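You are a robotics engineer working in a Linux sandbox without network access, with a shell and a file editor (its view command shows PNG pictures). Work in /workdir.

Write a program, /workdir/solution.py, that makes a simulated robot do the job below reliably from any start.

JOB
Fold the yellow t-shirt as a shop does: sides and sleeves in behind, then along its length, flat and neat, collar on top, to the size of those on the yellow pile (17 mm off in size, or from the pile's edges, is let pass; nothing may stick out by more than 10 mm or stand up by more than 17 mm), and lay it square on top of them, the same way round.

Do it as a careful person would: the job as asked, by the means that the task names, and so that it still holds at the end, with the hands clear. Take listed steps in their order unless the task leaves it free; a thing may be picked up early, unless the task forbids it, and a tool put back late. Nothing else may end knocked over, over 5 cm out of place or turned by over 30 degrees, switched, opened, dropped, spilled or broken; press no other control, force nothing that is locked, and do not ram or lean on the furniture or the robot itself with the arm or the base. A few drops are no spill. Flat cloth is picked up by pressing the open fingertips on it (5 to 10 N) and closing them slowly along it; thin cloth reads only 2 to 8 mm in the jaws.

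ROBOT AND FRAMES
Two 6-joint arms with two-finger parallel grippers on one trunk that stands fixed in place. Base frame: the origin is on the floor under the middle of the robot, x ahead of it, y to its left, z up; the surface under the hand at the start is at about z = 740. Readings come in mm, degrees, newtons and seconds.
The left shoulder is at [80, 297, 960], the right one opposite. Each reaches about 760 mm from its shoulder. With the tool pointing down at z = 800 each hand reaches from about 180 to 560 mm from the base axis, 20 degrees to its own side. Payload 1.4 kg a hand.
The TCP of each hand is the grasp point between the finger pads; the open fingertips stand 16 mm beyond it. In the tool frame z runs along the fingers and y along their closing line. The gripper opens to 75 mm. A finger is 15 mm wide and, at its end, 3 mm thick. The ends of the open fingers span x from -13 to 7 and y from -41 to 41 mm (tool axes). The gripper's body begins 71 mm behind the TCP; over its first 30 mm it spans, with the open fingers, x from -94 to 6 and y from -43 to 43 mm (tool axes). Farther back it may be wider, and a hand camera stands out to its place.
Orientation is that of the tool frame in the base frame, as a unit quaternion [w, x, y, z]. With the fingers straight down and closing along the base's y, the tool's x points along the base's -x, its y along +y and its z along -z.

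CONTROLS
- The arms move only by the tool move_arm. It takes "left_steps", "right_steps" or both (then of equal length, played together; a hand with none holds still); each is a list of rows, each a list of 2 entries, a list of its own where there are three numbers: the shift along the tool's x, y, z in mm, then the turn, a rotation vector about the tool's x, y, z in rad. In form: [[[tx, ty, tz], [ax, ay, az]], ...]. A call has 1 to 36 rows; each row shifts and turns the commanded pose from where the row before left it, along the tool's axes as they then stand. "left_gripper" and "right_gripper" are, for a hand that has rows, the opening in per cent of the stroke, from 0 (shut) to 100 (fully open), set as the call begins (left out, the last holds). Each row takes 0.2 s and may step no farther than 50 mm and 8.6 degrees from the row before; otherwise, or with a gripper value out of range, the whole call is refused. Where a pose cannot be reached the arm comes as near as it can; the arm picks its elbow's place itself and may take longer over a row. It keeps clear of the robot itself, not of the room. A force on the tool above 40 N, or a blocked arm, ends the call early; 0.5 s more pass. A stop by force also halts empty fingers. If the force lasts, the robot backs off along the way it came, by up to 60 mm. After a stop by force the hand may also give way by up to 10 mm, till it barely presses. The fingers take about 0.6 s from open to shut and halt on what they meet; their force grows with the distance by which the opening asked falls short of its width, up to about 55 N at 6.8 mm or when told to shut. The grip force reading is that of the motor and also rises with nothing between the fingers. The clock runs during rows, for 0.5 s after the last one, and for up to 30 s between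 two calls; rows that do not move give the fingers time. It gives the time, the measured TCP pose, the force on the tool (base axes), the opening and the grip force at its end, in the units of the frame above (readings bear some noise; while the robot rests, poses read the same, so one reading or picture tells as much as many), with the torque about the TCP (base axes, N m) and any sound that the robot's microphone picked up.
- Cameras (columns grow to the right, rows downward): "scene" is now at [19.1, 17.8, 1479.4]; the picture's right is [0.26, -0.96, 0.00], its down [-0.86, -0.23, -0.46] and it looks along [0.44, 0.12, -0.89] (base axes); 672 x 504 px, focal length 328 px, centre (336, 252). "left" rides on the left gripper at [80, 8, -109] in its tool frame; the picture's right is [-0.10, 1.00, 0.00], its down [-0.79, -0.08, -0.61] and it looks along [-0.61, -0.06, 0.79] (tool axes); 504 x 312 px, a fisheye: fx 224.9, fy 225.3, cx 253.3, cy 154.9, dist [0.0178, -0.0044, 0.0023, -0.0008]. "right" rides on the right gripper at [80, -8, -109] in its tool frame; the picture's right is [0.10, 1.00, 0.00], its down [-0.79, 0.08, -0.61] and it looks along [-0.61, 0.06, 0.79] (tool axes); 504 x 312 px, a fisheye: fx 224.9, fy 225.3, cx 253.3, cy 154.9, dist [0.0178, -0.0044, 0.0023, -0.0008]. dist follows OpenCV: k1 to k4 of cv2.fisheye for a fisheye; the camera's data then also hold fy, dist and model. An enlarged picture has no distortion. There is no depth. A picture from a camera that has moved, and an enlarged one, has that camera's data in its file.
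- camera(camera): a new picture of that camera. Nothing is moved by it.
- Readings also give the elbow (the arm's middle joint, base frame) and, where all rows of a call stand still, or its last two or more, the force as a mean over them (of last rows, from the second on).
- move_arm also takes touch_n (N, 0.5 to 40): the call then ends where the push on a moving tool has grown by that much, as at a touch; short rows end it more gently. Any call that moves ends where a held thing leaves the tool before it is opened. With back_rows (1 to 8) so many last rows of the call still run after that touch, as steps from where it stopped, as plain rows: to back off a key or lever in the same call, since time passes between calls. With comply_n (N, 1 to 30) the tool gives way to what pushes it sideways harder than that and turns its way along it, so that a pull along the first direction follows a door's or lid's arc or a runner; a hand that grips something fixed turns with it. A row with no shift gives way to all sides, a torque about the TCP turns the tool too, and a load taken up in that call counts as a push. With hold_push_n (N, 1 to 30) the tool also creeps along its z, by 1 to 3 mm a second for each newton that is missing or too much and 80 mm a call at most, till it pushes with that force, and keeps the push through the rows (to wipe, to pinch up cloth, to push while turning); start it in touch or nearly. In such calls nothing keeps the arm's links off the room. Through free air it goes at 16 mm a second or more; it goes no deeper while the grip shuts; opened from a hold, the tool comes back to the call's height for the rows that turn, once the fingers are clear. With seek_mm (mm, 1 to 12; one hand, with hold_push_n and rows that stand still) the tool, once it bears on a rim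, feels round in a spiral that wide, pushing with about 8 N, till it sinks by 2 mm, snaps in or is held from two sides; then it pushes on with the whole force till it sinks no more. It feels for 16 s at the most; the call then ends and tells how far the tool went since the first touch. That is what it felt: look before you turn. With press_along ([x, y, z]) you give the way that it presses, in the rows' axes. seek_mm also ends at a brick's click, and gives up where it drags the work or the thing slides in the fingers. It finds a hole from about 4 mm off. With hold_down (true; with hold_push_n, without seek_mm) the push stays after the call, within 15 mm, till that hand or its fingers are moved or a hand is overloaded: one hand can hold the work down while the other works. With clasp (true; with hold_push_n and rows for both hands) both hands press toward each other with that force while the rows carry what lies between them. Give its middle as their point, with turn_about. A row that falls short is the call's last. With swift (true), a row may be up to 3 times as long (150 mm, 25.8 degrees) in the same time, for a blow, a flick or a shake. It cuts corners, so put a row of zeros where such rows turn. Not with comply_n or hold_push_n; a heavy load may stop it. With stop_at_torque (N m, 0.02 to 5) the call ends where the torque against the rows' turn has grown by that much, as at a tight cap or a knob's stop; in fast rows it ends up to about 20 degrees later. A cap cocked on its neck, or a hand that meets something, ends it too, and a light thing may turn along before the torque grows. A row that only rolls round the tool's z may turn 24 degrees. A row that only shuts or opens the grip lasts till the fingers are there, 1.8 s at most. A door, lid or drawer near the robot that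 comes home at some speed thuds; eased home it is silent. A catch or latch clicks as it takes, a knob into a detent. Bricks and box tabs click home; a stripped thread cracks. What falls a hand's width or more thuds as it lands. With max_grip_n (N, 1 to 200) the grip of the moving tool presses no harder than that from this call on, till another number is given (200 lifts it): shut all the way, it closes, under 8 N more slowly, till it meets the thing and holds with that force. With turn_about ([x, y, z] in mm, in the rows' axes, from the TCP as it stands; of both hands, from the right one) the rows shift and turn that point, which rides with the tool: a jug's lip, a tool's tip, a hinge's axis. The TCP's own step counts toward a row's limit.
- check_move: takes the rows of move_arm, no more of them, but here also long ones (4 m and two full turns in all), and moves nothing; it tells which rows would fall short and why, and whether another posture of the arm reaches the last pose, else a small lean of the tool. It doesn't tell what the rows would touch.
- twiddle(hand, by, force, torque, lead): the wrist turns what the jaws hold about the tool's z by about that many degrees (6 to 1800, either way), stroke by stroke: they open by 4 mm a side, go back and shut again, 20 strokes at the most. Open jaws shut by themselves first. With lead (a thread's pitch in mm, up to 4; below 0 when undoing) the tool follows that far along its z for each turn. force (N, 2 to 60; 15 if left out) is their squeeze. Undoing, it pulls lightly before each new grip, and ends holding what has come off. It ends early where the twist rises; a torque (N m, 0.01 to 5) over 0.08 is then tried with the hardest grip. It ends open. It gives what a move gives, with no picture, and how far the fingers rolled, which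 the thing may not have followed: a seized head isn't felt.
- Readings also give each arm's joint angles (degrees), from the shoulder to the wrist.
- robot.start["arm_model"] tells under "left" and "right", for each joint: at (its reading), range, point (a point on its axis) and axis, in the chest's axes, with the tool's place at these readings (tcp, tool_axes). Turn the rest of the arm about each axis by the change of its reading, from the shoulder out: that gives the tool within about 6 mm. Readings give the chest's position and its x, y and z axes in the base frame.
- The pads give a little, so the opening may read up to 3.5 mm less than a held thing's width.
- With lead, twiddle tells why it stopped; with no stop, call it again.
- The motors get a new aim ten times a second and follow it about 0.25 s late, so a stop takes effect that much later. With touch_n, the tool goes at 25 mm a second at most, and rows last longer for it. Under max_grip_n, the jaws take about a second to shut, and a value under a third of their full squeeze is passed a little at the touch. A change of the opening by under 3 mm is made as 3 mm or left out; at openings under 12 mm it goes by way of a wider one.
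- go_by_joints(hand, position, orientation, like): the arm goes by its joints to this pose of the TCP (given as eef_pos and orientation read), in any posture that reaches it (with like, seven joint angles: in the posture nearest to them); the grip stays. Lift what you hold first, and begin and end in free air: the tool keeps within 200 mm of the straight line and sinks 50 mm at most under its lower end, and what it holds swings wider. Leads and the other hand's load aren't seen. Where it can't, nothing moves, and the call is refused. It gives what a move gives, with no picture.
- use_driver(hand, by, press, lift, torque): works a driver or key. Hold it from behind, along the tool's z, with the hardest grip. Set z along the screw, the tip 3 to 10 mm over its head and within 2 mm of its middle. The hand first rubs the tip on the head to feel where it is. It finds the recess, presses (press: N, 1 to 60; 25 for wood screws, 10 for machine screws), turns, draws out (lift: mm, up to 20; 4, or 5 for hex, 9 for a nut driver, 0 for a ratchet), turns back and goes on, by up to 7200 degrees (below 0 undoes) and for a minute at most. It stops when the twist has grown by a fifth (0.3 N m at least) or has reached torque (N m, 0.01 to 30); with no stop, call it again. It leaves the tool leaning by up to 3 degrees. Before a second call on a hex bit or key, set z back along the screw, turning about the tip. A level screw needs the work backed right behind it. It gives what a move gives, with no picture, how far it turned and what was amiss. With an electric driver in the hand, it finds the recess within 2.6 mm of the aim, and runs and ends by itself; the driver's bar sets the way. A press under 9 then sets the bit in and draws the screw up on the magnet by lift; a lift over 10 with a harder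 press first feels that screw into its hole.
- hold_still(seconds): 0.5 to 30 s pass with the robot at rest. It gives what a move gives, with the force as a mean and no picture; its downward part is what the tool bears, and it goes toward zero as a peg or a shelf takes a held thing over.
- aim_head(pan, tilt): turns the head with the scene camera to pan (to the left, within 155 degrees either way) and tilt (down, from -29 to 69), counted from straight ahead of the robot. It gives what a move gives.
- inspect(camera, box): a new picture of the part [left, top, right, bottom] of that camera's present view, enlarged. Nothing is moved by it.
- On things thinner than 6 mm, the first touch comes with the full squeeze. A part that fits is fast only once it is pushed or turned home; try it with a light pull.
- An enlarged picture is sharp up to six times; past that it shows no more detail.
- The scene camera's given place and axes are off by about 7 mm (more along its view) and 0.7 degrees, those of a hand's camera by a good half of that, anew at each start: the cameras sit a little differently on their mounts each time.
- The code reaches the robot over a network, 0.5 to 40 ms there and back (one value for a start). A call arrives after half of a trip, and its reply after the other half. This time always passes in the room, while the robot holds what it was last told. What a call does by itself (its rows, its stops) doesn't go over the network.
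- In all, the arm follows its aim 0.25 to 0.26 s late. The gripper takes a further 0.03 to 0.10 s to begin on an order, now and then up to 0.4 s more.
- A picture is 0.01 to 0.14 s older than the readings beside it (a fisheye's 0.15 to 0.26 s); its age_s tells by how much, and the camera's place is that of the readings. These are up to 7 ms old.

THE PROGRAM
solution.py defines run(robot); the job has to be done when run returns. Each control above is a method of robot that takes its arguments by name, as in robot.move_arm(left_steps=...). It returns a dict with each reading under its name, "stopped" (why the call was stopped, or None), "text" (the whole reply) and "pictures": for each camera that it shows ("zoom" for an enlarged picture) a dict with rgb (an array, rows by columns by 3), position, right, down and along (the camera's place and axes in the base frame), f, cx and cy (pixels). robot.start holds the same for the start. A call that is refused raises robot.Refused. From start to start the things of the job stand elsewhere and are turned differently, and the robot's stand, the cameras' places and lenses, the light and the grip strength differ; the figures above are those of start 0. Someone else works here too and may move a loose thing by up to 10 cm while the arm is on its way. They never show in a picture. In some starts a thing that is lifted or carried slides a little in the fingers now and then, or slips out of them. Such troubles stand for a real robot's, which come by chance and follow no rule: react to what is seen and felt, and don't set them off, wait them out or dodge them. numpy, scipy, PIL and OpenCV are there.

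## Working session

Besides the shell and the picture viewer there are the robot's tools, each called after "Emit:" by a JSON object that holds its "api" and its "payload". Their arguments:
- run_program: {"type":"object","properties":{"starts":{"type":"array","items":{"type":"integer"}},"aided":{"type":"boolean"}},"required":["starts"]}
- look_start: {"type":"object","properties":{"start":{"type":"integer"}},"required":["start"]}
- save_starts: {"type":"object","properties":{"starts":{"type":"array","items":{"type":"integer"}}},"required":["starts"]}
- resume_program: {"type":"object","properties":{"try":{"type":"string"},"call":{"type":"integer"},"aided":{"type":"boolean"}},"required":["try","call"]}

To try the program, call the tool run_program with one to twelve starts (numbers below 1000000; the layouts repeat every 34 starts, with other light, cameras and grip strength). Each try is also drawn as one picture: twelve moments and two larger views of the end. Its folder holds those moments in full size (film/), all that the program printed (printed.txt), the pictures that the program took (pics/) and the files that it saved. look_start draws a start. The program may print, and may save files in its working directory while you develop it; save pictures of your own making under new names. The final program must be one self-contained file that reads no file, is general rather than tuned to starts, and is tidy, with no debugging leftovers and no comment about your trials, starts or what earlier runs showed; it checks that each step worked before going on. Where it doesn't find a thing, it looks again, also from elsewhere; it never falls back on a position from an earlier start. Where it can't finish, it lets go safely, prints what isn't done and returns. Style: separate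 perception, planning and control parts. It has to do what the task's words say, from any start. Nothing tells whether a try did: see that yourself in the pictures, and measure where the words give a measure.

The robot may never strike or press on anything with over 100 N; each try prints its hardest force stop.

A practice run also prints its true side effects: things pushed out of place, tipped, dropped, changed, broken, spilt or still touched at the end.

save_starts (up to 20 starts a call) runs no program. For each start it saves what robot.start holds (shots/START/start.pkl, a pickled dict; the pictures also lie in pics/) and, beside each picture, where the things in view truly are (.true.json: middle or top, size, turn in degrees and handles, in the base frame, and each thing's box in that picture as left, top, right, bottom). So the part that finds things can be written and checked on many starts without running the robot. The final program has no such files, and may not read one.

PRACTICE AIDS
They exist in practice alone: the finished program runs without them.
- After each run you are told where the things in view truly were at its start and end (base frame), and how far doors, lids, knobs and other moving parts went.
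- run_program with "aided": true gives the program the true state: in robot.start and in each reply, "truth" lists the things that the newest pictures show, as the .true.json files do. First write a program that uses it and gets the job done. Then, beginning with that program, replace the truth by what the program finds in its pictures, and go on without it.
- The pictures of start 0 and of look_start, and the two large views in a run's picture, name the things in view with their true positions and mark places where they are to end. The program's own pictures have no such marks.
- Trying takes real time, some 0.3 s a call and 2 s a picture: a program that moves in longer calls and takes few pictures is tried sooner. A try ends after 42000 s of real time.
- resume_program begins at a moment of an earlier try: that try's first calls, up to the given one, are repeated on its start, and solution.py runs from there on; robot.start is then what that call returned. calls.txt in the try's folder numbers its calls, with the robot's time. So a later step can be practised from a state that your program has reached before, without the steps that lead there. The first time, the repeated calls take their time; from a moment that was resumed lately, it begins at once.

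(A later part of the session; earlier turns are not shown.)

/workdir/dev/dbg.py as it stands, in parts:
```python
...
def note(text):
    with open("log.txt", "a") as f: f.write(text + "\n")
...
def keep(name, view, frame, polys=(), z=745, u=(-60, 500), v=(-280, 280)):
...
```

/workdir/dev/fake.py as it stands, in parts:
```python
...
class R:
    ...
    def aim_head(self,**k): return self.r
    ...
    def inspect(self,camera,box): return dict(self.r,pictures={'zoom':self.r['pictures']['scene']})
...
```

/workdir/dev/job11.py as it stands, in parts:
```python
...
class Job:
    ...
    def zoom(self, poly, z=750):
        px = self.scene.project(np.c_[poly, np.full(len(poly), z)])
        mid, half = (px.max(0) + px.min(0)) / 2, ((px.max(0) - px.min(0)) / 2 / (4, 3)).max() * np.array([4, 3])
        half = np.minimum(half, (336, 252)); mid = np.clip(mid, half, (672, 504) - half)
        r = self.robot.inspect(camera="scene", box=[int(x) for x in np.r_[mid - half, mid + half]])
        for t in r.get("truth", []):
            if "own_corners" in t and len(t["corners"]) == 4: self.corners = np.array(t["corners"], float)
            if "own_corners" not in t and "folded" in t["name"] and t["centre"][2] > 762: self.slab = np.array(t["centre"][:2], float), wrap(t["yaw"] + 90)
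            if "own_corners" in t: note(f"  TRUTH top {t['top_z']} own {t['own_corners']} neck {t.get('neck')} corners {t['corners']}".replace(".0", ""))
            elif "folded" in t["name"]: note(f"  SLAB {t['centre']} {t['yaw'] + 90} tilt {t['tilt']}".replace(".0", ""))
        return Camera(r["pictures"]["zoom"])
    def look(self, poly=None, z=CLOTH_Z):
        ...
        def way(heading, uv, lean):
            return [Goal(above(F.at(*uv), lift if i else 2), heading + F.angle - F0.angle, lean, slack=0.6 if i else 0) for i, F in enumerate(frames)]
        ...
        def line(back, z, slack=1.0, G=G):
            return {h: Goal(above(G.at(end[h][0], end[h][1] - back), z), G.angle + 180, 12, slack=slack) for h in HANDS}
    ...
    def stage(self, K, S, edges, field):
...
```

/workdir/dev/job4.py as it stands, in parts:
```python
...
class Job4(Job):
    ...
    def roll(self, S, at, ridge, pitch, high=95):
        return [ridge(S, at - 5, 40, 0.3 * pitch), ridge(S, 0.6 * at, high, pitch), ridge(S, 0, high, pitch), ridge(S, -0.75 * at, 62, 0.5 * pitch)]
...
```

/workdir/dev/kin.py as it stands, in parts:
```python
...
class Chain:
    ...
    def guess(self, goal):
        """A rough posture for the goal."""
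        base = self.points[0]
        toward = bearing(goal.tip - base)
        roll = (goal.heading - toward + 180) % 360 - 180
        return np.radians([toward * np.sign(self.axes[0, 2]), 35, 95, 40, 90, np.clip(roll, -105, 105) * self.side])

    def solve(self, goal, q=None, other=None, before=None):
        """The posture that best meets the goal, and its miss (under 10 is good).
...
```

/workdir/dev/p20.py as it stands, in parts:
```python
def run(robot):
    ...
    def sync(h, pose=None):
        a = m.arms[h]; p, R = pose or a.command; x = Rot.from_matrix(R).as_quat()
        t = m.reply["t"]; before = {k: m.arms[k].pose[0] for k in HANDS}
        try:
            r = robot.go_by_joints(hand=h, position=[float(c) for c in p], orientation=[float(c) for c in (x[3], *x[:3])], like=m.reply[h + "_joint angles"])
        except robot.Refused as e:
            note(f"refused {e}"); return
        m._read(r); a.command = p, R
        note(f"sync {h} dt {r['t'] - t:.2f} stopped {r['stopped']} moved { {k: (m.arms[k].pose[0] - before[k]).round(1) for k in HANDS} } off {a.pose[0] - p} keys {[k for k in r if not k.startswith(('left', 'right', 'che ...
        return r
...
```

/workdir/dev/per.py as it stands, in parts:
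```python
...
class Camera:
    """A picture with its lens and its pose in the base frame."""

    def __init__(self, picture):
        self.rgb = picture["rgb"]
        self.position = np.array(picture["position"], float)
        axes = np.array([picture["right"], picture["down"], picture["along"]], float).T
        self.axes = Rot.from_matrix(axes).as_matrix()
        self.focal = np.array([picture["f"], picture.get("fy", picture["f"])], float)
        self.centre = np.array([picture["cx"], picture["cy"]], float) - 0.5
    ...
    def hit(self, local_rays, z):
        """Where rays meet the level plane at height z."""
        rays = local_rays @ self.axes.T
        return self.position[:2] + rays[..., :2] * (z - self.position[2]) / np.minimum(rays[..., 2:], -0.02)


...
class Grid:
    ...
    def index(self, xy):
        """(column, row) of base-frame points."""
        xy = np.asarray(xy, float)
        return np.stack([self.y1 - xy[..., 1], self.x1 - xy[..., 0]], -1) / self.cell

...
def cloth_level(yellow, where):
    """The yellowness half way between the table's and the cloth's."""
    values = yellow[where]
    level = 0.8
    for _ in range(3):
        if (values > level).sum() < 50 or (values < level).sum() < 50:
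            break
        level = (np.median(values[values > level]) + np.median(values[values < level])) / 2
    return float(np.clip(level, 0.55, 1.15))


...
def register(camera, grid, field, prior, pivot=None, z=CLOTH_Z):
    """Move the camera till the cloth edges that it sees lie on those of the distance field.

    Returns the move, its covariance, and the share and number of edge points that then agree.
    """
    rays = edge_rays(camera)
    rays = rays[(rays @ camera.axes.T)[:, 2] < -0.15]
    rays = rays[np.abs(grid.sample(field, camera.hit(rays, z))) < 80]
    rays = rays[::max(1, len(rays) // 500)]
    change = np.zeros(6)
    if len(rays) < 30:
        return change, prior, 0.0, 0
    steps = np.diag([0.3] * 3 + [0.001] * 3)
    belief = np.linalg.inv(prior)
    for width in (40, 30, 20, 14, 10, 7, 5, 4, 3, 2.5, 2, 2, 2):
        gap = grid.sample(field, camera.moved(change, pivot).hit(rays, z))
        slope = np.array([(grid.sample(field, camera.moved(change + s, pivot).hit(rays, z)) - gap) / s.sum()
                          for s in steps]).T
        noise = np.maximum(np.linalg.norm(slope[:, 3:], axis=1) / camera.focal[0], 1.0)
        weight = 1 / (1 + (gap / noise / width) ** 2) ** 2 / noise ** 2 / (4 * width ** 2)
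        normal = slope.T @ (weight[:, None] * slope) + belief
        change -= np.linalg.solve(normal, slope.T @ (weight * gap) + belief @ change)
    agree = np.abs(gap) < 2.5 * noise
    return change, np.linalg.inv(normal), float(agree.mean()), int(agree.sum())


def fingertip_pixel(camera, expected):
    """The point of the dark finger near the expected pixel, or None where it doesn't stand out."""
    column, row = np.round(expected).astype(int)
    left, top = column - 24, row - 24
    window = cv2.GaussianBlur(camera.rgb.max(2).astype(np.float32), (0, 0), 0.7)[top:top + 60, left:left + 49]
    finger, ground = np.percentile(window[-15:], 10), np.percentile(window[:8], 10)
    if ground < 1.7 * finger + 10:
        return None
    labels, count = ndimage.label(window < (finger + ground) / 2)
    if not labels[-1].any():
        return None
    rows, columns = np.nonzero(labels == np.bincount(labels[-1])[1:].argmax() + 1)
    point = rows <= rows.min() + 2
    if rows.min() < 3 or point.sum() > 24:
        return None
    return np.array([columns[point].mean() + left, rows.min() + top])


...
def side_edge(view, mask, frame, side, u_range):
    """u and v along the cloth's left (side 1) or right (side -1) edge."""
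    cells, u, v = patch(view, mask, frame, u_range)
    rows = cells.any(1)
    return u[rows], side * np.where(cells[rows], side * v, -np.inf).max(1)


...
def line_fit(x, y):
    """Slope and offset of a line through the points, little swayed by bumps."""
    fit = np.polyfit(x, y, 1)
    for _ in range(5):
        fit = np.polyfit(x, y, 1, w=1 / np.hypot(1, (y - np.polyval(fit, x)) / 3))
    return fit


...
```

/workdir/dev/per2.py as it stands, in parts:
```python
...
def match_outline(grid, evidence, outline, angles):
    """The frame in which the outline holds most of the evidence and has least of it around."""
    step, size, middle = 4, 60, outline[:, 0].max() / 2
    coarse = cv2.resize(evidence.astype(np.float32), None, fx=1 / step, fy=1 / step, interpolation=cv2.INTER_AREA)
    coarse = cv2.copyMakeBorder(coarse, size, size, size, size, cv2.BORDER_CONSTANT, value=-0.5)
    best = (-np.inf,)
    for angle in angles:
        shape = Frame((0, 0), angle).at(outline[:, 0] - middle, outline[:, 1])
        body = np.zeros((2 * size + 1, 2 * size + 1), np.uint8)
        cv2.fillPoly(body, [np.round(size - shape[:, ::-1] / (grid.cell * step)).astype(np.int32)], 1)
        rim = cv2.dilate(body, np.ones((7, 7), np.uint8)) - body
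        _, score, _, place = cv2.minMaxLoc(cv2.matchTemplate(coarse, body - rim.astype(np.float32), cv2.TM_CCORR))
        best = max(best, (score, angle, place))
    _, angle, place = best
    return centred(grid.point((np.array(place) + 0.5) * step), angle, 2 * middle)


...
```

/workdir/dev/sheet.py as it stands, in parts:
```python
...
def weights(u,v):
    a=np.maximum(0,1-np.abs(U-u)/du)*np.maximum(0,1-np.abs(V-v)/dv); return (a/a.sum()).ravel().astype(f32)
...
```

```bash
cd /workdir/dev; cat > f1.py <<'EOF'
"""Folds the yellow t-shirt as a shop does and lays it square on the pile.

The shirt is turned, laid on its face with one side folded in, folded on the other side and along its length, and then
drawn onto the pile and squared up. Lengths are in mm and angles in degrees; joint angles and rotation vectors are in
radians. The parts of this file: geometry, perception, planning (arms, cloth), control, and the job itself.
"""
import copy
from dataclasses import astuple, dataclass, replace

import cv2
import numpy as np
from scipy import ndimage
from scipy.optimize import least_squares
from scipy.spatial import cKDTree
from scipy.spatial.transform import Rotation as Rot


class Setback(Exception):
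    """A step has gone wrong; another look and another try may mend it."""


# ---------------------------------------------------------------- geometry

def wrap(degrees):
    return (degrees + 180) % 360 - 180


def direction(degrees):
    return np.array([np.cos(np.radians(degrees)), np.sin(np.radians(degrees))])


def bearing(way):
    return np.degrees(np.arctan2(way[..., 1], way[..., 0]))


def rotated(point, degrees):
    return point[0] * direction(degrees) + point[1] * direction(degrees + 90)


def rectangle(u0, u1, half_width):
    return np.array([(u0, half_width), (u0, -half_width), (u1, -half_width), (u1, half_width)], float)


def mirrored(half):
    """The whole outline from its left half, which ends on the middle line."""
    return np.vstack([half, np.array(half[-2::-1]) * (1, -1)])


def along_outline(outline, spacing):
    return np.vstack([np.linspace(a, b, max(1, int(np.linalg.norm(b - a) / spacing)), endpoint=False)
                      for a, b in zip(outline, np.roll(outline, -1, 0))])


def signed_area(ring):
    return (ring[:, 0] * np.roll(ring[:, 1], -1) - ring[:, 1] * np.roll(ring[:, 0], -1)).sum() / 2


def outward_normals(ring, reach):
    tangent = np.roll(ring, -reach, 0) - np.roll(ring, reach, 0)
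    tangent /= np.linalg.norm(tangent, axis=1, keepdims=True) + 1e-9
    return np.sign(signed_area(ring)) * tangent[:, ::-1] * (1, -1)


def line_fit(x, y):
    """Slope and offset of a line through the points, little swayed by bumps."""
    fit = np.polyfit(x, y, 1)
    for _ in range(5):
        fit = np.polyfit(x, y, 1, w=1 / np.hypot(1, (y - np.polyval(fit, x)) / 3))
    return fit


class Frame:
    """A shirt's place on the table: u runs toward the collar from the middle of the other end, v to the left."""

    def __init__(self, origin, angle):
        self.origin, self.angle = np.array(origin, float), float(angle)
        self.u, self.v = direction(angle), direction(angle + 90)

    @classmethod
    def through(cls, point, xy, angle):
        """The frame at this angle whose point (u, v) lies at xy."""
        return cls(xy - rotated(point, angle), angle)

    def at(self, u, v):
        return self.origin + np.multiply.outer(u, self.u) + np.multiply.outer(v, self.v)

    def put(self, points):
        return self.at(*np.moveaxis(np.asarray(points, float), -1, 0))

    def local(self, xy):
        return (np.asarray(xy) - self.origin) @ np.array([self.u, self.v]).T

    def moved(self, shift, turn=0.0, about=(0, 0)):
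        """The frame with its point `about` shifted along u and v, and turned about that point."""
        return Frame.through(about, self.put(np.add(about, shift)), self.angle + turn)


TABLE_Z = 740.0
PLATE = np.array([[-120.0, -415.0, 820.0], [163.0, 415.0, 882.0]])      # the box that carries the arms

OPEN_MIDDLE = (216.0, 0.0)
OPEN_OUTLINE = mirrored([(0, 164.5), (259, 165), (261, 169), (251, 195), (252, 204), (330, 256), (339, 255), (363, 216),
                         (388, 170), (406, 127), (430, 65), (442, 53), (433, 42), (428, 22), (427, 0)])
FIRST_FOLD = np.array([(0.0, 96.0), (418.0, 99.0)])        # its line, on the shirt lying face down
FLAPPED_OUTLINE = np.vstack([FIRST_FOLD, OPEN_OUTLINE[OPEN_OUTLINE[:, 1] < 80]])

FOLDED_LENGTH, FOLDED_WIDTH = 229.0, 189.0
FOLDED_MIDDLE = (112.0, 0.0)
PILE_OUTLINE = mirrored([(1, 50), (9, 85), (25, 91), (200, 91), (204, 88), (213, 62), (221, 50), (214, 38), (210, 0)])
PILE_MIDDLE = (110.0, 0.0)
PILE_TOP_Z, PILE_RIM_Z = 782.0, 768.0       # where cloth comes to lie on the pile, and where its outline is widest
PRINT_HEIGHT = 22.0                         # of the folded shirt's print over what the shirt lies on


# ---------------------------------------------------------------- perception

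class Camera:
    """A picture with its lens and its pose in the base frame."""

    def __init__(self, picture):
        self.rgb = picture["rgb"]
        self.position = np.array(picture["position"], float)
        axes = np.array([picture["right"], picture["down"], picture["along"]], float).T
        self.axes = Rot.from_matrix(axes).as_matrix()
        self.focal = np.array([picture["f"], picture.get("fy", picture["f"])], float)
        self.centre = np.array([picture["cx"], picture["cy"]], float) - 0.5
        self.dist = np.array(picture["dist"]) if picture.get("model") == "fisheye" else None

    def moved(self, change, pivot):
        """The camera shifted by change[:3] and turned by the rotation vector change[3:] about the pivot."""
        other, turn = copy.copy(self), Rot.from_rotvec(change[3:]).as_matrix()
        other.position = pivot + turn @ (self.position - pivot) + change[:3]
        other.axes = turn @ self.axes
        return other

    def _bend(self, angle):
        return 1 + sum(k * angle ** (2 * i + 2) for i, k in enumerate(self.dist))

    def project(self, points):
        local = (np.asarray(points, float) - self.position) @ self.axes
        if self.dist is None:
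            return self.centre + self.focal * local[..., :2] / local[..., 2:]
        radius = np.linalg.norm(local[..., :2], axis=-1, keepdims=True) + 1e-9
        angle = np.arctan2(radius, local[..., 2:])
        return self.centre + self.focal * local[..., :2] / radius * angle * self._bend(angle)

    def pixels(self, xy, z):
        return self.project(np.concatenate([xy, np.full_like(xy[..., :1], z)], -1)).astype(np.float32)

    def local_rays(self, pixels):
        flat = (np.asarray(pixels, float) - self.centre) / self.focal
        if self.dist is None:
            rays = np.concatenate([flat, np.ones_like(flat[..., :1])], -1)
            return rays / np.linalg.norm(rays, axis=-1, keepdims=True)
        angle = radius = np.linalg.norm(flat, axis=-1, keepdims=True) + 1e-9
        for _ in range(5):
            angle = radius / self._bend(angle)
        return np.concatenate([flat / radius * np.sin(angle), np.cos(angle)], -1)

    def hit(self, local_rays, z):
        """Where rays meet the level plane at height z."""
        rays = local_rays @ self.axes.T
        return self.position[:2] + rays[:, :2] * ((z - self.position[2]) / np.minimum(rays[:, 2], -0.02))[:, None]

    def seen_at(self, xy, z, plane):
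        """Where points at height z appear in a view from above that is drawn for the height of the plane."""
        foot, height = self.position[:2], self.position[2]
        return foot + (xy - foot) * (height - plane) / (height - z)


class Grid:
    """The cells of a view from above: rows run against x, columns against y."""

    X, Y, CELL = (960, 60), (700, -760), 1.5

    def __init__(self):
        self.xy = np.stack(np.meshgrid(np.arange(*self.X, -self.CELL), np.arange(*self.Y, -self.CELL), indexing="ij"), -1)

    def index(self, xy):
        """(column, row) of base-frame points."""
        return (self.xy[0, 0] - xy)[..., ::-1] / self.CELL

    def point(self, index):
        return self.xy[0, 0] - self.CELL * np.asarray(index, float)[..., ::-1]

    def fill(self, polygon):
        mask = np.zeros(self.xy.shape[:2], np.uint8)
        cv2.fillPoly(mask, [np.round(self.index(polygon) * 16).astype(np.int32)], 1, shift=4)
        return mask > 0

    def sample(self, image, xy):
        at = self.index(xy)
        return ndimage.map_coordinates(image, [at[..., 1], at[..., 0]], order=1, mode="nearest")

    def area(self, mask):
        return mask.sum() * self.CELL ** 2

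    def contour(self, mask):
        contours, _ = cv2.findContours(mask.astype(np.uint8), cv2.RETR_EXTERNAL, cv2.CHAIN_APPROX_NONE)
        return self.point(max(contours, key=len)[:, 0])

    def distance(self, mask):
        """The signed distance to the edge of the mask, below zero inside."""
        mask = mask.astype(np.uint8)
        outside = cv2.distanceTransform(1 - mask, cv2.DIST_L2, cv2.DIST_MASK_PRECISE)
        inside = cv2.distanceTransform(mask, cv2.DIST_L2, cv2.DIST_MASK_PRECISE)
        return cv2.GaussianBlur((outside - inside + mask - 0.5) * self.CELL, (0, 0), 1.0)


GRID = Grid()


def linear_light(rgb, blur):
    """The logarithm of each colour's light with the tone curve undone, so that sun and shade differ by a constant."""
    level = cv2.GaussianBlur(rgb.astype(np.float32), (0, 0), blur)
    return np.log((level + 6) / (268 - level))


def yellowness(rgb):
    light = linear_light(rgb, 0.8)
    return light[..., 1] - light[..., 2]


def brightness(rgb, blur=0.8):
    return cv2.GaussianBlur(rgb.max(2).astype(np.float32), (0, 0), blur)


def cloth_level(values):
    """The yellowness half way between the table's and the cloth's."""
    level = 0.8
    for _ in range(3):
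        if min((values > level).sum(), (values < level).sum()) < 50:
            break
        level = (np.median(values[values > level]) + np.median(values[values < level])) / 2
    return float(np.clip(level, 0.55, 1.15))


def ink(rgb):
    """1 on the shirt's print, which is darker and less red than the cloth round it; 0 on cloth, table and robot."""
    light = linear_light(rgb, 1.0)
    red, yellow = light[..., 0] - light[..., 1], light[..., 1] - light[..., 2]
    cloth = (yellow > 0.8) & (light[..., 0] > -1.15)
    if not cloth.any():
        return np.zeros_like(red)
    pale = np.clip((np.median(red[cloth]) - red - 0.15) / 0.3, 0, 1)
    coloured = np.clip((yellow - 0.2 * np.median(yellow[cloth])) / 0.1, 0, 1)
    return pale * coloured * (light[..., 1] < np.percentile(light[..., 1][cloth], 80))


def edge_rays(camera):
    """Rays (camera axes) down to the places where cloth meets table, leaving out the dark robot."""
    yellow, bright = yellowness(camera.rgb), brightness(camera.rgb)
    level = cloth_level(yellow[bright > 70])
    cloth = yellow > level
    if not (cloth & (bright > 70)).any():
        return np.zeros((0, 3))
    usable = ~ndimage.binary_dilation(bright < 0.5 * np.percentile(bright[cloth & (bright > 70)], 25), iterations=4)
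    pixels = []
    for axis, (a, b) in enumerate(((np.s_[:, :-1], np.s_[:, 1:]), (np.s_[:-1], np.s_[1:]))):
        rows, columns = np.nonzero((cloth[a] != cloth[b]) & usable[a])
        found = np.c_[columns, rows].astype(float)
        first, second = yellow[a][rows, columns], yellow[b][rows, columns]
        found[:, axis] += (level - first) / (second - first)
        pixels.append(found)
    rays = camera.local_rays(np.vstack(pixels))
    return rays[rays @ camera.axes[2] < -0.15]


def register(camera, field, z, prior, pivot):
    """Move the camera till the cloth edges that it sees lie on those of the distance field.

    Gives the move, its covariance, and which edge points then agree.
    """
    rays = edge_rays(camera)
    rays = rays[np.abs(GRID.sample(field, camera.hit(rays, z))) < 80]
    rays = rays[::max(1, len(rays) // 500)]
    change, belief = np.zeros(6), np.linalg.inv(prior)
    if len(rays) < 30:
        return change, prior, np.zeros(1, bool)

    def gaps(move):
        return GRID.sample(field, camera.moved(move, pivot).hit(rays, z))

    for width in (40, 30, 20, 14, 10, 7, 5, 4, 3, 2.5, 2, 2, 2):
        gap = gaps(change)
        slope = np.array([(gaps(change + step) - gap) / step.sum() for step in np.diag([0.3] * 3 + [0.001] * 3)]).T
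        noise = np.maximum(np.linalg.norm(slope[:, 3:], axis=1) / camera.focal[0], 1.0)
        weight = 1 / (1 + (gap / noise / width) ** 2) ** 2 / (2 * noise * width) ** 2
        normal = slope.T @ (weight[:, None] * slope) + belief
        change = change - np.linalg.solve(normal, slope.T @ (weight * gap) + belief @ change)
    return change, np.linalg.inv(normal), np.abs(gap) < 2.5 * noise


def fingertip_pixel(camera, expected):
    """The point of the dark finger near the expected pixel, or None where it doesn't stand out."""
    left, top = np.round(expected).astype(int) - 24
    window = brightness(camera.rgb, 0.7)[top:top + 60, left:left + 49]
    finger, ground = np.percentile(window[-15:], 10), np.percentile(window[:8], 10)
    labels, _ = ndimage.label(window < (finger + ground) / 2)
    if ground < 1.7 * finger + 10 or not labels[-1].any():
        return None
    rows, columns = np.nonzero(labels == np.bincount(labels[-1])[1:].argmax() + 1)
    point = rows <= rows.min() + 2
    if rows.min() < 3 or point.sum() > 24:
        return None
    return np.array([columns[point].mean() + left, rows.min() + top])


class View:
    """A picture redrawn from above, as if all that it shows lay at height z."""

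    def __init__(self, camera, z):
        self.camera, self.z, self.pixels = camera, z, camera.pixels(GRID.xy, z)
        self.seen = self.render(np.ones(camera.rgb.shape[:2], np.float32)) > 0.999
        yellow = self.render(yellowness(camera.rgb))
        colour = cv2.GaussianBlur(self.render(camera.rgb.astype(np.float32)), (0, 0), 2)
        lit = colour.max(2) > 45
        cloth = (yellow > cloth_level(yellow[lit])) & lit & (colour[..., 1] > 0.56 * colour[..., 0])
        self.cloth = ndimage.binary_fill_holes(ndimage.binary_opening(cloth, iterations=2))

    def render(self, image):
        return cv2.remap(image, self.pixels, None, cv2.INTER_LINEAR)

    def patch(self, polygon, where=True):
        """The patch of cloth that covers most of the polygon; empty if there is none."""
        labels, _ = ndimage.label(self.cloth & where)
        counts = np.bincount(labels[GRID.fill(polygon)], minlength=2)[1:]
        return (labels == counts.argmax() + 1) & (counts.max() > 500)

    def shows_all_of(self, mask):
        return self.seen[ndimage.binary_dilation(mask, iterations=3)].all()


def match_outline(evidence, outline, angles):
    """The frame in which the outline holds most of the evidence and has least of it around."""
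    step, size, middle = 4, 60, (outline[:, 0].max() / 2, 0)
    coarse = cv2.resize(evidence.astype(np.float32), None, fx=1 / step, fy=1 / step, interpolation=cv2.INTER_AREA)
    coarse = cv2.copyMakeBorder(coarse, size, size, size, size, cv2.BORDER_CONSTANT, value=-0.5)
    matches = []
    for angle in angles:
        shape = Frame((0, 0), angle).put(outline - middle)
        body = np.zeros((2 * size + 1, 2 * size + 1), np.uint8)
        cv2.fillPoly(body, [np.round(size - shape[:, ::-1] / (GRID.CELL * step)).astype(np.int32)], 1)
        rim = cv2.dilate(body, np.ones((7, 7), np.uint8)) - body
        _, score, _, place = cv2.minMaxLoc(cv2.matchTemplate(coarse, body - rim.astype(np.float32), cv2.TM_CCORR))
        matches.append((score, angle, place))
    _, angle, place = max(matches)
    return Frame.through(middle, GRID.point((np.array(place) + 0.5) * step), angle)


def find_pile(view, shirt):
    """The frame of the pile's top shirt, or None. What lies in the polygon `shirt` is left out."""
    camera = view.camera
    plate = rectangle(*PLATE[:, 0], PLATE[1, 1])
    unknown = ndimage.binary_dilation(GRID.fill(camera.seen_at(shirt, TABLE_Z, view.z)), iterations=5)
    unknown |= GRID.fill(camera.seen_at(plate, PLATE[1, 2], view.z))
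    rough = match_outline(np.where(unknown, -0.1, view.cloth - 0.5), PILE_OUTLINE, range(-90, 90, 4))
    field, points = GRID.distance(view.cloth & ~unknown), along_outline(PILE_OUTLINE, 4)
    rim = rough.put(points)
    facing = ((camera.position[:2] - rim) * outward_normals(rim, 3)).sum(1) > 0
    clear = GRID.sample(GRID.distance(unknown), rim) > 20
    if clear.mean() < 0.4:
        return None

    def gaps(x):
        """Sides that face the camera stand out from the table at their foot, and less exactly."""
        edge = Frame(x[:2], x[2]).put(points)
        edge[facing] = camera.seen_at(edge[facing], TABLE_Z + 4, view.z)
        return (GRID.sample(field, edge) * np.where(facing, 0.3, 1.0))[clear]

    x = np.r_[rough.origin, rough.angle]
    for width in (12, 3):
        x = least_squares(gaps, x, loss="cauchy", f_scale=width, x_scale=[1, 1, 0.4]).x
    return Frame(x[:2], x[2]) if (np.abs(gaps(x)) < 6).mean() > 0.75 else None


class Shirt:
    """The shirt as it was seen at one stage of the folding."""

    def __init__(self, stage, view, mask):
        self.stage, self.view, self.mask, self.field = stage, view, mask, GRID.distance(mask)

    def _cells(self, frame, u, v):
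        return GRID.sample(self.mask.astype(np.float32), frame.at(*np.meshgrid(u, v, indexing="ij"))) > 0.5

    def side_edge(self, frame, side, u_range):
        """u and v along the cloth's left (side 1) or right (side -1) edge."""
        u, v = np.arange(*u_range, dtype=float), np.arange(-300.0, 300.0)
        cells = self._cells(frame, u, v)
        return u[cells.any(1)], side * np.where(cells[cells.any(1)], side * v, -np.inf).max(1)

    def end_edge(self, frame, end, v_range):
        """v and u along the cloth's collar end (end 1) or other end (end -1)."""
        u, v = np.arange(-60.0, 520.0), np.arange(*v_range, dtype=float)
        cells = self._cells(frame, u, v).T
        return v[cells.any(1)], end * np.where(cells[cells.any(1)], end * u, -np.inf).max(1)


class SpreadShirt(Shirt):
    """A shirt lying wide. Its outline is bent smoothly onto the cloth's edge, to tell where each point has got to."""

    KNOTS = np.array([(u, v) for u in (0, 110, 220, 330, 440) for v in (-260, -130, 0, 130, 260)], float)
    FREEDOM = np.r_[40, 25, 25, [9] * len(KNOTS)]

    def __init__(self, stage, view, mask, guess):
        super().__init__(stage, view, mask)
        self.guess, self.weights = guess, np.zeros((len(self.FREEDOM), 2))
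        points, edge = along_outline(stage.outline, 5), guess.local(GRID.contour(mask))
        edge, edge_normals, basis = edge[::3], outward_normals(edge, 4)[::3], self._basis(points)
        for width in (30, 30, 20, 20, 14, 10, 10, 7, 7, 5, 5, 4, 4):
            bent = points + basis @ self.weights
            normals = outward_normals(bent, 1)
            ours, theirs = np.c_[bent, width * normals], np.c_[edge, width * edge_normals]
            i = np.r_[np.arange(len(bent)), cKDTree(ours).query(theirs)[1]]
            j = np.r_[cKDTree(theirs).query(ours)[1], np.arange(len(edge))]
            gaps = np.linalg.norm(edge[j] - bent[i], axis=1)
            trust = 1 / (1 + (gaps / width) ** 2) / width
            ways = np.vstack([normals[i], 0.15 * normals[i, ::-1] * (1, -1)]) * np.tile(trust, 2)[:, None]
            rows = (np.tile(basis[i], (2, 1))[:, :, None] * ways[:, None]).reshape(len(ways), -1)
            wanted = (np.tile(edge[j] - points[i], (2, 1)) * ways).sum(1)
            self.weights = np.linalg.solve(rows.T @ rows + 4 * np.eye(rows.shape[1]), rows.T @ wanted).reshape(-1, 2)
        self.fits = (gaps < 8).mean() > 0.72 and np.abs(self.weights[1:]).max() < 3.5
        hem, collar = self.at((0, 0)), self.at((430, 0))
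        self.frame = Frame(hem, guess.angle + wrap(bearing(collar - hem) - guess.angle))
        note(f"{stage.name}: shift {guess.local(hem)} {self.frame.angle - guess.angle:.1f} share {(gaps < 8).mean():.2f} strain {np.abs(self.weights[1:]).max():.1f} at {self.frame.put(OPEN_MIDDLE)} {self.frame.angle:.1f}")
        keep(stage.name, view, self.frame, [self.at(along_outline(stage.outline, 10))])

    def _basis(self, points):
        bumps = np.exp(-((points[..., None, :] - self.KNOTS) ** 2).sum(-1) / (2 * 110 ** 2))
        return np.concatenate([np.ones_like(points[..., :1]), (points - (220, 0)) / 200, bumps], -1) * self.FREEDOM

    def at(self, points):
        points = np.asarray(points, float)
        return self.guess.put(points + self._basis(points) @ self.weights)


class FoldedShirt(Shirt):
    """A shirt with both sides folded in: its frame runs along them."""

    def __init__(self, stage, view, mask, guess):
        super().__init__(stage, view, mask)
        length = stage.outline[:, 0].max()
        frame = Frame.through((length / 2, 0), GRID.xy[mask].mean(0), guess.angle)
        for _ in range(3):
            slope, offset = np.mean([line_fit(*self.side_edge(frame, side, (20, length - 45))) for side in (1, -1)], 0)
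            frame = frame.moved((0, offset), np.degrees(np.arctan(slope)))
            frame = frame.moved((np.median(self.end_edge(frame, -1, (-70, 70))[1]), 0))
        self.frame = Frame(frame.origin, wrap(frame.angle))
        self.sides = {side: self.side_edge(frame, side, (10, length - 35)) for side in (1, -1)}
        self.collar_end = self.end_edge(frame, 1, (-85, 85))
        self.length = np.percentile(self.collar_end[1], 95)
        self.width = np.median(self.sides[1][1]) - np.median(self.sides[-1][1])
        self.fits = abs(self.length - length) < 50 and abs(self.width - FOLDED_WIDTH) < 40
        ring = frame.local(GRID.contour(mask))
        self.rim = np.c_[ring, outward_normals(ring, 5)][::2]
        note(f"{stage.name}: at {frame.origin} {frame.angle:.1f} shift {guess.local(frame.origin)} {frame.angle - guess.angle:.1f} left {self.sides[1][1][::int(length / 10)]} right {self.sides[-1][1][::int(length / 10)]} end {self.length:.0f} width {self.width:.0f} {self.collar_end[1][::17]}")
        keep(stage.name, view, frame, [frame.put(stage.outline)], z=view.z, u=(-40, length + 30), v=(-150, 150))

    def side_at(self, side, u):
        return float(np.interp(u, *self.sides[side]))


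class Packet(FoldedShirt):
    """The fully folded shirt. Where its edges don't stand out, it is followed by its print."""

    PRINT_U, PRINT_V = (6, 170), (-57, 58)

    def __init__(self, stage, view, mask, guess):
        super().__init__(stage, view, mask, guess)
        # A thick thing seen at a slant looks larger than it is; two heights together leave its true outline.
        self.field = GRID.distance(mask & View(view.camera, view.z - 4).cloth & View(view.camera, view.z + 4).cloth)
        self.template = self._print(view.camera, ink(view.camera.rgb), self.frame, TABLE_Z + PRINT_HEIGHT, 0)

    def _print(self, camera, image, frame, z, margin):
        u, v = (np.arange(a - margin, b + margin, GRID.CELL) for a, b in (self.PRINT_U, self.PRINT_V))
        pixels = camera.pixels(frame.at(*np.meshgrid(u, v, indexing="ij")), z)
        return cv2.GaussianBlur(cv2.remap(image, pixels, None, cv2.INTER_LINEAR), (0, 0), 1.2)

    def find_print(self, camera, guess, reach=45, turn=24):
        """The shirt's frame on the pile as its print tells it, or None."""
        image, found = ink(camera.rgb), []
        for angle in np.arange(-turn, turn + 1, 1.5):
            frame = guess.moved((0, 0), angle, FOLDED_MIDDLE)
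            seen = self._print(camera, image, frame, PILE_TOP_Z + PRINT_HEIGHT, reach)
            scores = np.nan_to_num(cv2.matchTemplate(seen, self.template, cv2.TM_CCOEFF_NORMED))
            _, score, _, place = cv2.minMaxLoc(scores)
            found.append((score, frame.angle, *frame.put(np.array(place[::-1]) * GRID.CELL - reach + FOLDED_MIDDLE)))
        found = np.array(found)
        _, angle, *middle = np.average(found, 0, np.exp((found[:, 0] - found[:, 0].max()) / 0.015))
        note(f"  print {guess.local(middle) - FOLDED_MIDDLE} {angle - guess.angle:.1f} score {found[:, 0].max():.2f}")
        return Frame.through(FOLDED_MIDDLE, middle, angle) if found[:, 0].max() > 0.45 else None

    def find_on_pile(self, camera, bare, guess):
        """The shirt's frame on the pile, seen from above, or None. `bare` is the distance field of the pile alone.

        The print gives a first idea; then the outlines of shirt and pile together have to make the one that is seen.
        """
        printed = self.find_print(camera, guess)
        if printed is None:
            return None
        rays = edge_rays(camera)
        heights = np.interp(printed.local(camera.hit(rays, PILE_TOP_Z + 12))[:, 0], (150, 215), (PRINT_HEIGHT - 2, 7))
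        edge = printed.local(camera.hit(rays, PILE_TOP_Z + heights)) - FOLDED_MIDDLE
        to_pile = GRID.sample(bare, camera.hit(rays, PILE_RIM_Z))
        near = np.nonzero((np.minimum(to_pile, GRID.sample(self.field, self.frame.put(edge + FOLDED_MIDDLE))) < 25)
                          & (to_pile > -8))[0]
        if len(near) < 100:
            return printed
        edge, to_pile = edge[near[::len(near) // 100]], to_pile[near[::len(near) // 100]]
        steps = np.arange(-20, 21, 2.0)
        moves = np.stack(np.meshgrid(steps, steps, steps[::2] / 2), -1).reshape(-1, 3)
        shifted, (cos, sin) = edge - moves[:, None, :2], direction(moves[:, 2:])
        points = np.stack([shifted[..., 0] * cos + shifted[..., 1] * sin, shifted[..., 1] * cos - shifted[..., 0] * sin], -1)
        gaps = np.minimum(GRID.sample(self.field, self.frame.put(points + FOLDED_MIDDLE)), to_pile)
        costs = 12 * np.log1p((gaps / 4) ** 2).mean(1) + ((moves / (7, 7, 4)) ** 2).sum(1) / 2
        move = np.average(moves, 0, np.exp(costs.min() - costs))
        note(f"  union {move} cost {costs.min():.1f} overhang {np.percentile(to_pile, [50, 90, 98])}")
        return printed.moved(move[:2], move[2], FOLDED_MIDDLE)


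@dataclass(eq=False)
class Stage:
    """A stage of the folding: the shirt's outline, the height at which it shows, and how it is measured."""
    name: str
    outline: np.ndarray
    z: float
    kind: type


OPEN = Stage("open", OPEN_OUTLINE, TABLE_Z + 2, SpreadShirt)
FLAPPED = Stage("folded on one side", FLAPPED_OUTLINE, TABLE_Z + 2, SpreadShirt)
STRIP = Stage("folded on both sides", rectangle(0, 430, FOLDED_WIDTH / 2), TABLE_Z + 6, FoldedShirt)
PACKET = Stage("folded", rectangle(0, 225, FOLDED_WIDTH / 2), TABLE_Z + 14, Packet)


def follow_edges(view, mask, rim, guess, reach, turn):
    """The frame in which the rim (u, v, outward normal) lies on the cloth's edge, or None. The robot may hide some."""
    bright = view.render(brightness(view.camera.rgb, 1.0))
    dark = ndimage.binary_dilation(bright < 0.5 * np.percentile(bright[mask], 25), iterations=3) & ~mask
    field, dark, points, normals = GRID.distance(mask), dark.astype(np.float32), rim[:, :2], rim[:, 2:]

    def place(x):
        return guess.moved(x[:2], x[2], points.mean(0))

    def gaps(x):
        hidden = GRID.sample(dark, place(x).put(points + 5 * normals)) > 0.5
        return np.where(hidden, 4.0, GRID.sample(field, place(x).put(points)))

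    def fit(x, width):
        return least_squares(gaps, x, loss="cauchy", f_scale=width, x_scale=[1, 1, 0.6], max_nfev=15)

    shifts = (-0.6 * reach, 0, 0.6 * reach)
    starts = sorted(((du, dv, angle) for du in shifts for dv in shifts for angle in (-turn / 2, turn / 2)),
                    key=lambda x: np.minimum(np.abs(gaps(x)), 25).sum())
    x = fit(min((fit(x, 6) for x in starts[:3]), key=lambda result: result.cost).x, 2.5).x
    note(f"  edges {x} share {(np.abs(gaps(x)) < 3.5).mean():.2f}")
    sound = (np.abs(gaps(x)) < 3.5).mean() > 0.35 and np.hypot(*x[:2]) < 1.6 * reach and abs(x[2]) < 2 * turn
    return place(x) if sound else None


class Eyes:
    """Finds the shirt and the pile with the scene camera."""

    AIMS = ((-10, 60), (-24, 64), (4, 56), (-10, 60))      # of the head: pan and tilt

    def __init__(self, robot):
        self.robot, self.scene, self.pile, self.pile_view = robot, None, None, None

    def close_up(self, polygon, z):
        """An enlarged view of the polygon."""
        pixels, size = self.scene.pixels(polygon, z), np.array(self.scene.rgb.shape[1::-1])
        half = min((np.ptp(pixels, axis=0) / size).max(), 1) * size / 2
        middle = np.clip((pixels.max(0) + pixels.min(0)) / 2, half, size - half)
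        box = [int(x) for x in np.r_[middle - half, middle + half]]
        view = View(Camera(self.robot.inspect(camera="scene", box=box)["pictures"]["zoom"]), z)
        view.polygon = polygon
        return view

    def _view_round(self, stage, frame):
        length, half_width = stage.outline.max(0)
        return self.close_up(frame.put(rectangle(-60, length + 60, 300 if stage.kind is SpreadShirt else 200)), stage.z)

    def _off_pile(self):
        return True if self.pile is None else ~GRID.fill(self.pile.put(rectangle(-12, 232, 104)))

    def _measure(self, stage, guess):
        view = self._view_round(stage, guess)
        mask = view.patch(guess.put(stage.outline), self._off_pile())
        note(f"  area {GRID.area(mask) / abs(signed_area(stage.outline)):.2f} whole {view.shows_all_of(mask)}")
        if not (0.8 < GRID.area(mask) / abs(signed_area(stage.outline)) < 1.22 and view.shows_all_of(mask)):
            return None
        shirt = stage.kind(stage, view, mask, guess)
        return shirt if shirt.fits else None

    def find(self, stage, guess=None):
        """The shirt at this stage, or None. If it isn't where it is guessed to be, the whole table is searched."""
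        shirt = guess and self._measure(stage, guess)
        angles = range(-180, 180, 4) if stage is OPEN else guess.angle + np.arange(-40, 41, 4)
        for pan, tilt in self.AIMS:
            if shirt:
                break
            self.robot.aim_head(pan=pan, tilt=tilt)
            self.scene = Camera(self.robot.camera(camera="scene")["pictures"]["scene"])
            rough = match_outline((View(self.scene, stage.z).cloth & self._off_pile()) - 0.5, stage.outline, angles)
            pile = find_pile(View(self.scene, PILE_RIM_Z), rough.put(stage.outline))
            note(f"SEARCH {stage.name} aim {pan} rough {rough.origin} {rough.angle:.0f} pile {pile and (pile.put(PILE_MIDDLE), round(pile.angle, 1))}")
            if pile:
                self.pile, shirt = pile, None
                shirt = self._measure(stage, rough)
        return shirt

    def find_pile_again(self, shirt):
        """Look closely at the pile, and all over the table if it isn't there. Gives the shirt as it was last seen."""
        for _ in range(2):
            self.pile_view = self.close_up(self.pile.put(rectangle(-120, 350, 220)), PILE_RIM_Z)
            pile = find_pile(self.pile_view, shirt.frame.put(rectangle(0, shirt.length, shirt.width / 2 + 5)))
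            if pile:
                self.pile = pile
                note(f"PILE {pile.put((108, 0))} {pile.angle:.1f}")
                return shirt
            shirt = self.search(shirt.stage, shirt.frame.angle) or shirt
        raise Setback("the pile can't be found")

    def check_unmoved(self, view):
        """Make sure that no cloth has come to lie where the view showed none."""
        now = self.close_up(view.polygon, view.z)
        new = ndimage.binary_opening(now.cloth & view.seen & (GRID.distance(view.cloth) > 8), iterations=2)
        note(f"  new cloth {GRID.area(new):.0f}")
        if GRID.area(new) > 1500:
            raise Setback("something on the table has been moved")

    def follow(self, shirt, part, guess, reach, turn):
        """The frame of a folded shirt that is being pulled, from the part of its rim that lies on the table; or None."""
        rim = shirt.rim[part]
        around = guess.put(rim[:, :2].mean(0) + rectangle(-150, 150, 150))
        view = self.close_up(around, shirt.stage.z)
        mask = view.patch(guess.put(rim[:, :2] - 30 * rim[:, 2:]))
        found = follow_edges(view, mask, rim, guess, reach, turn) if mask.any() else None
        keep("follow", view, guess, [(found or guess).put(rim[i:i + 1, :2]) for i in range(0, len(rim), 2)], z=view.z, u=(-90, 330), v=(-190, 190))
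        return found
EOF
```

```text
(no output)
```

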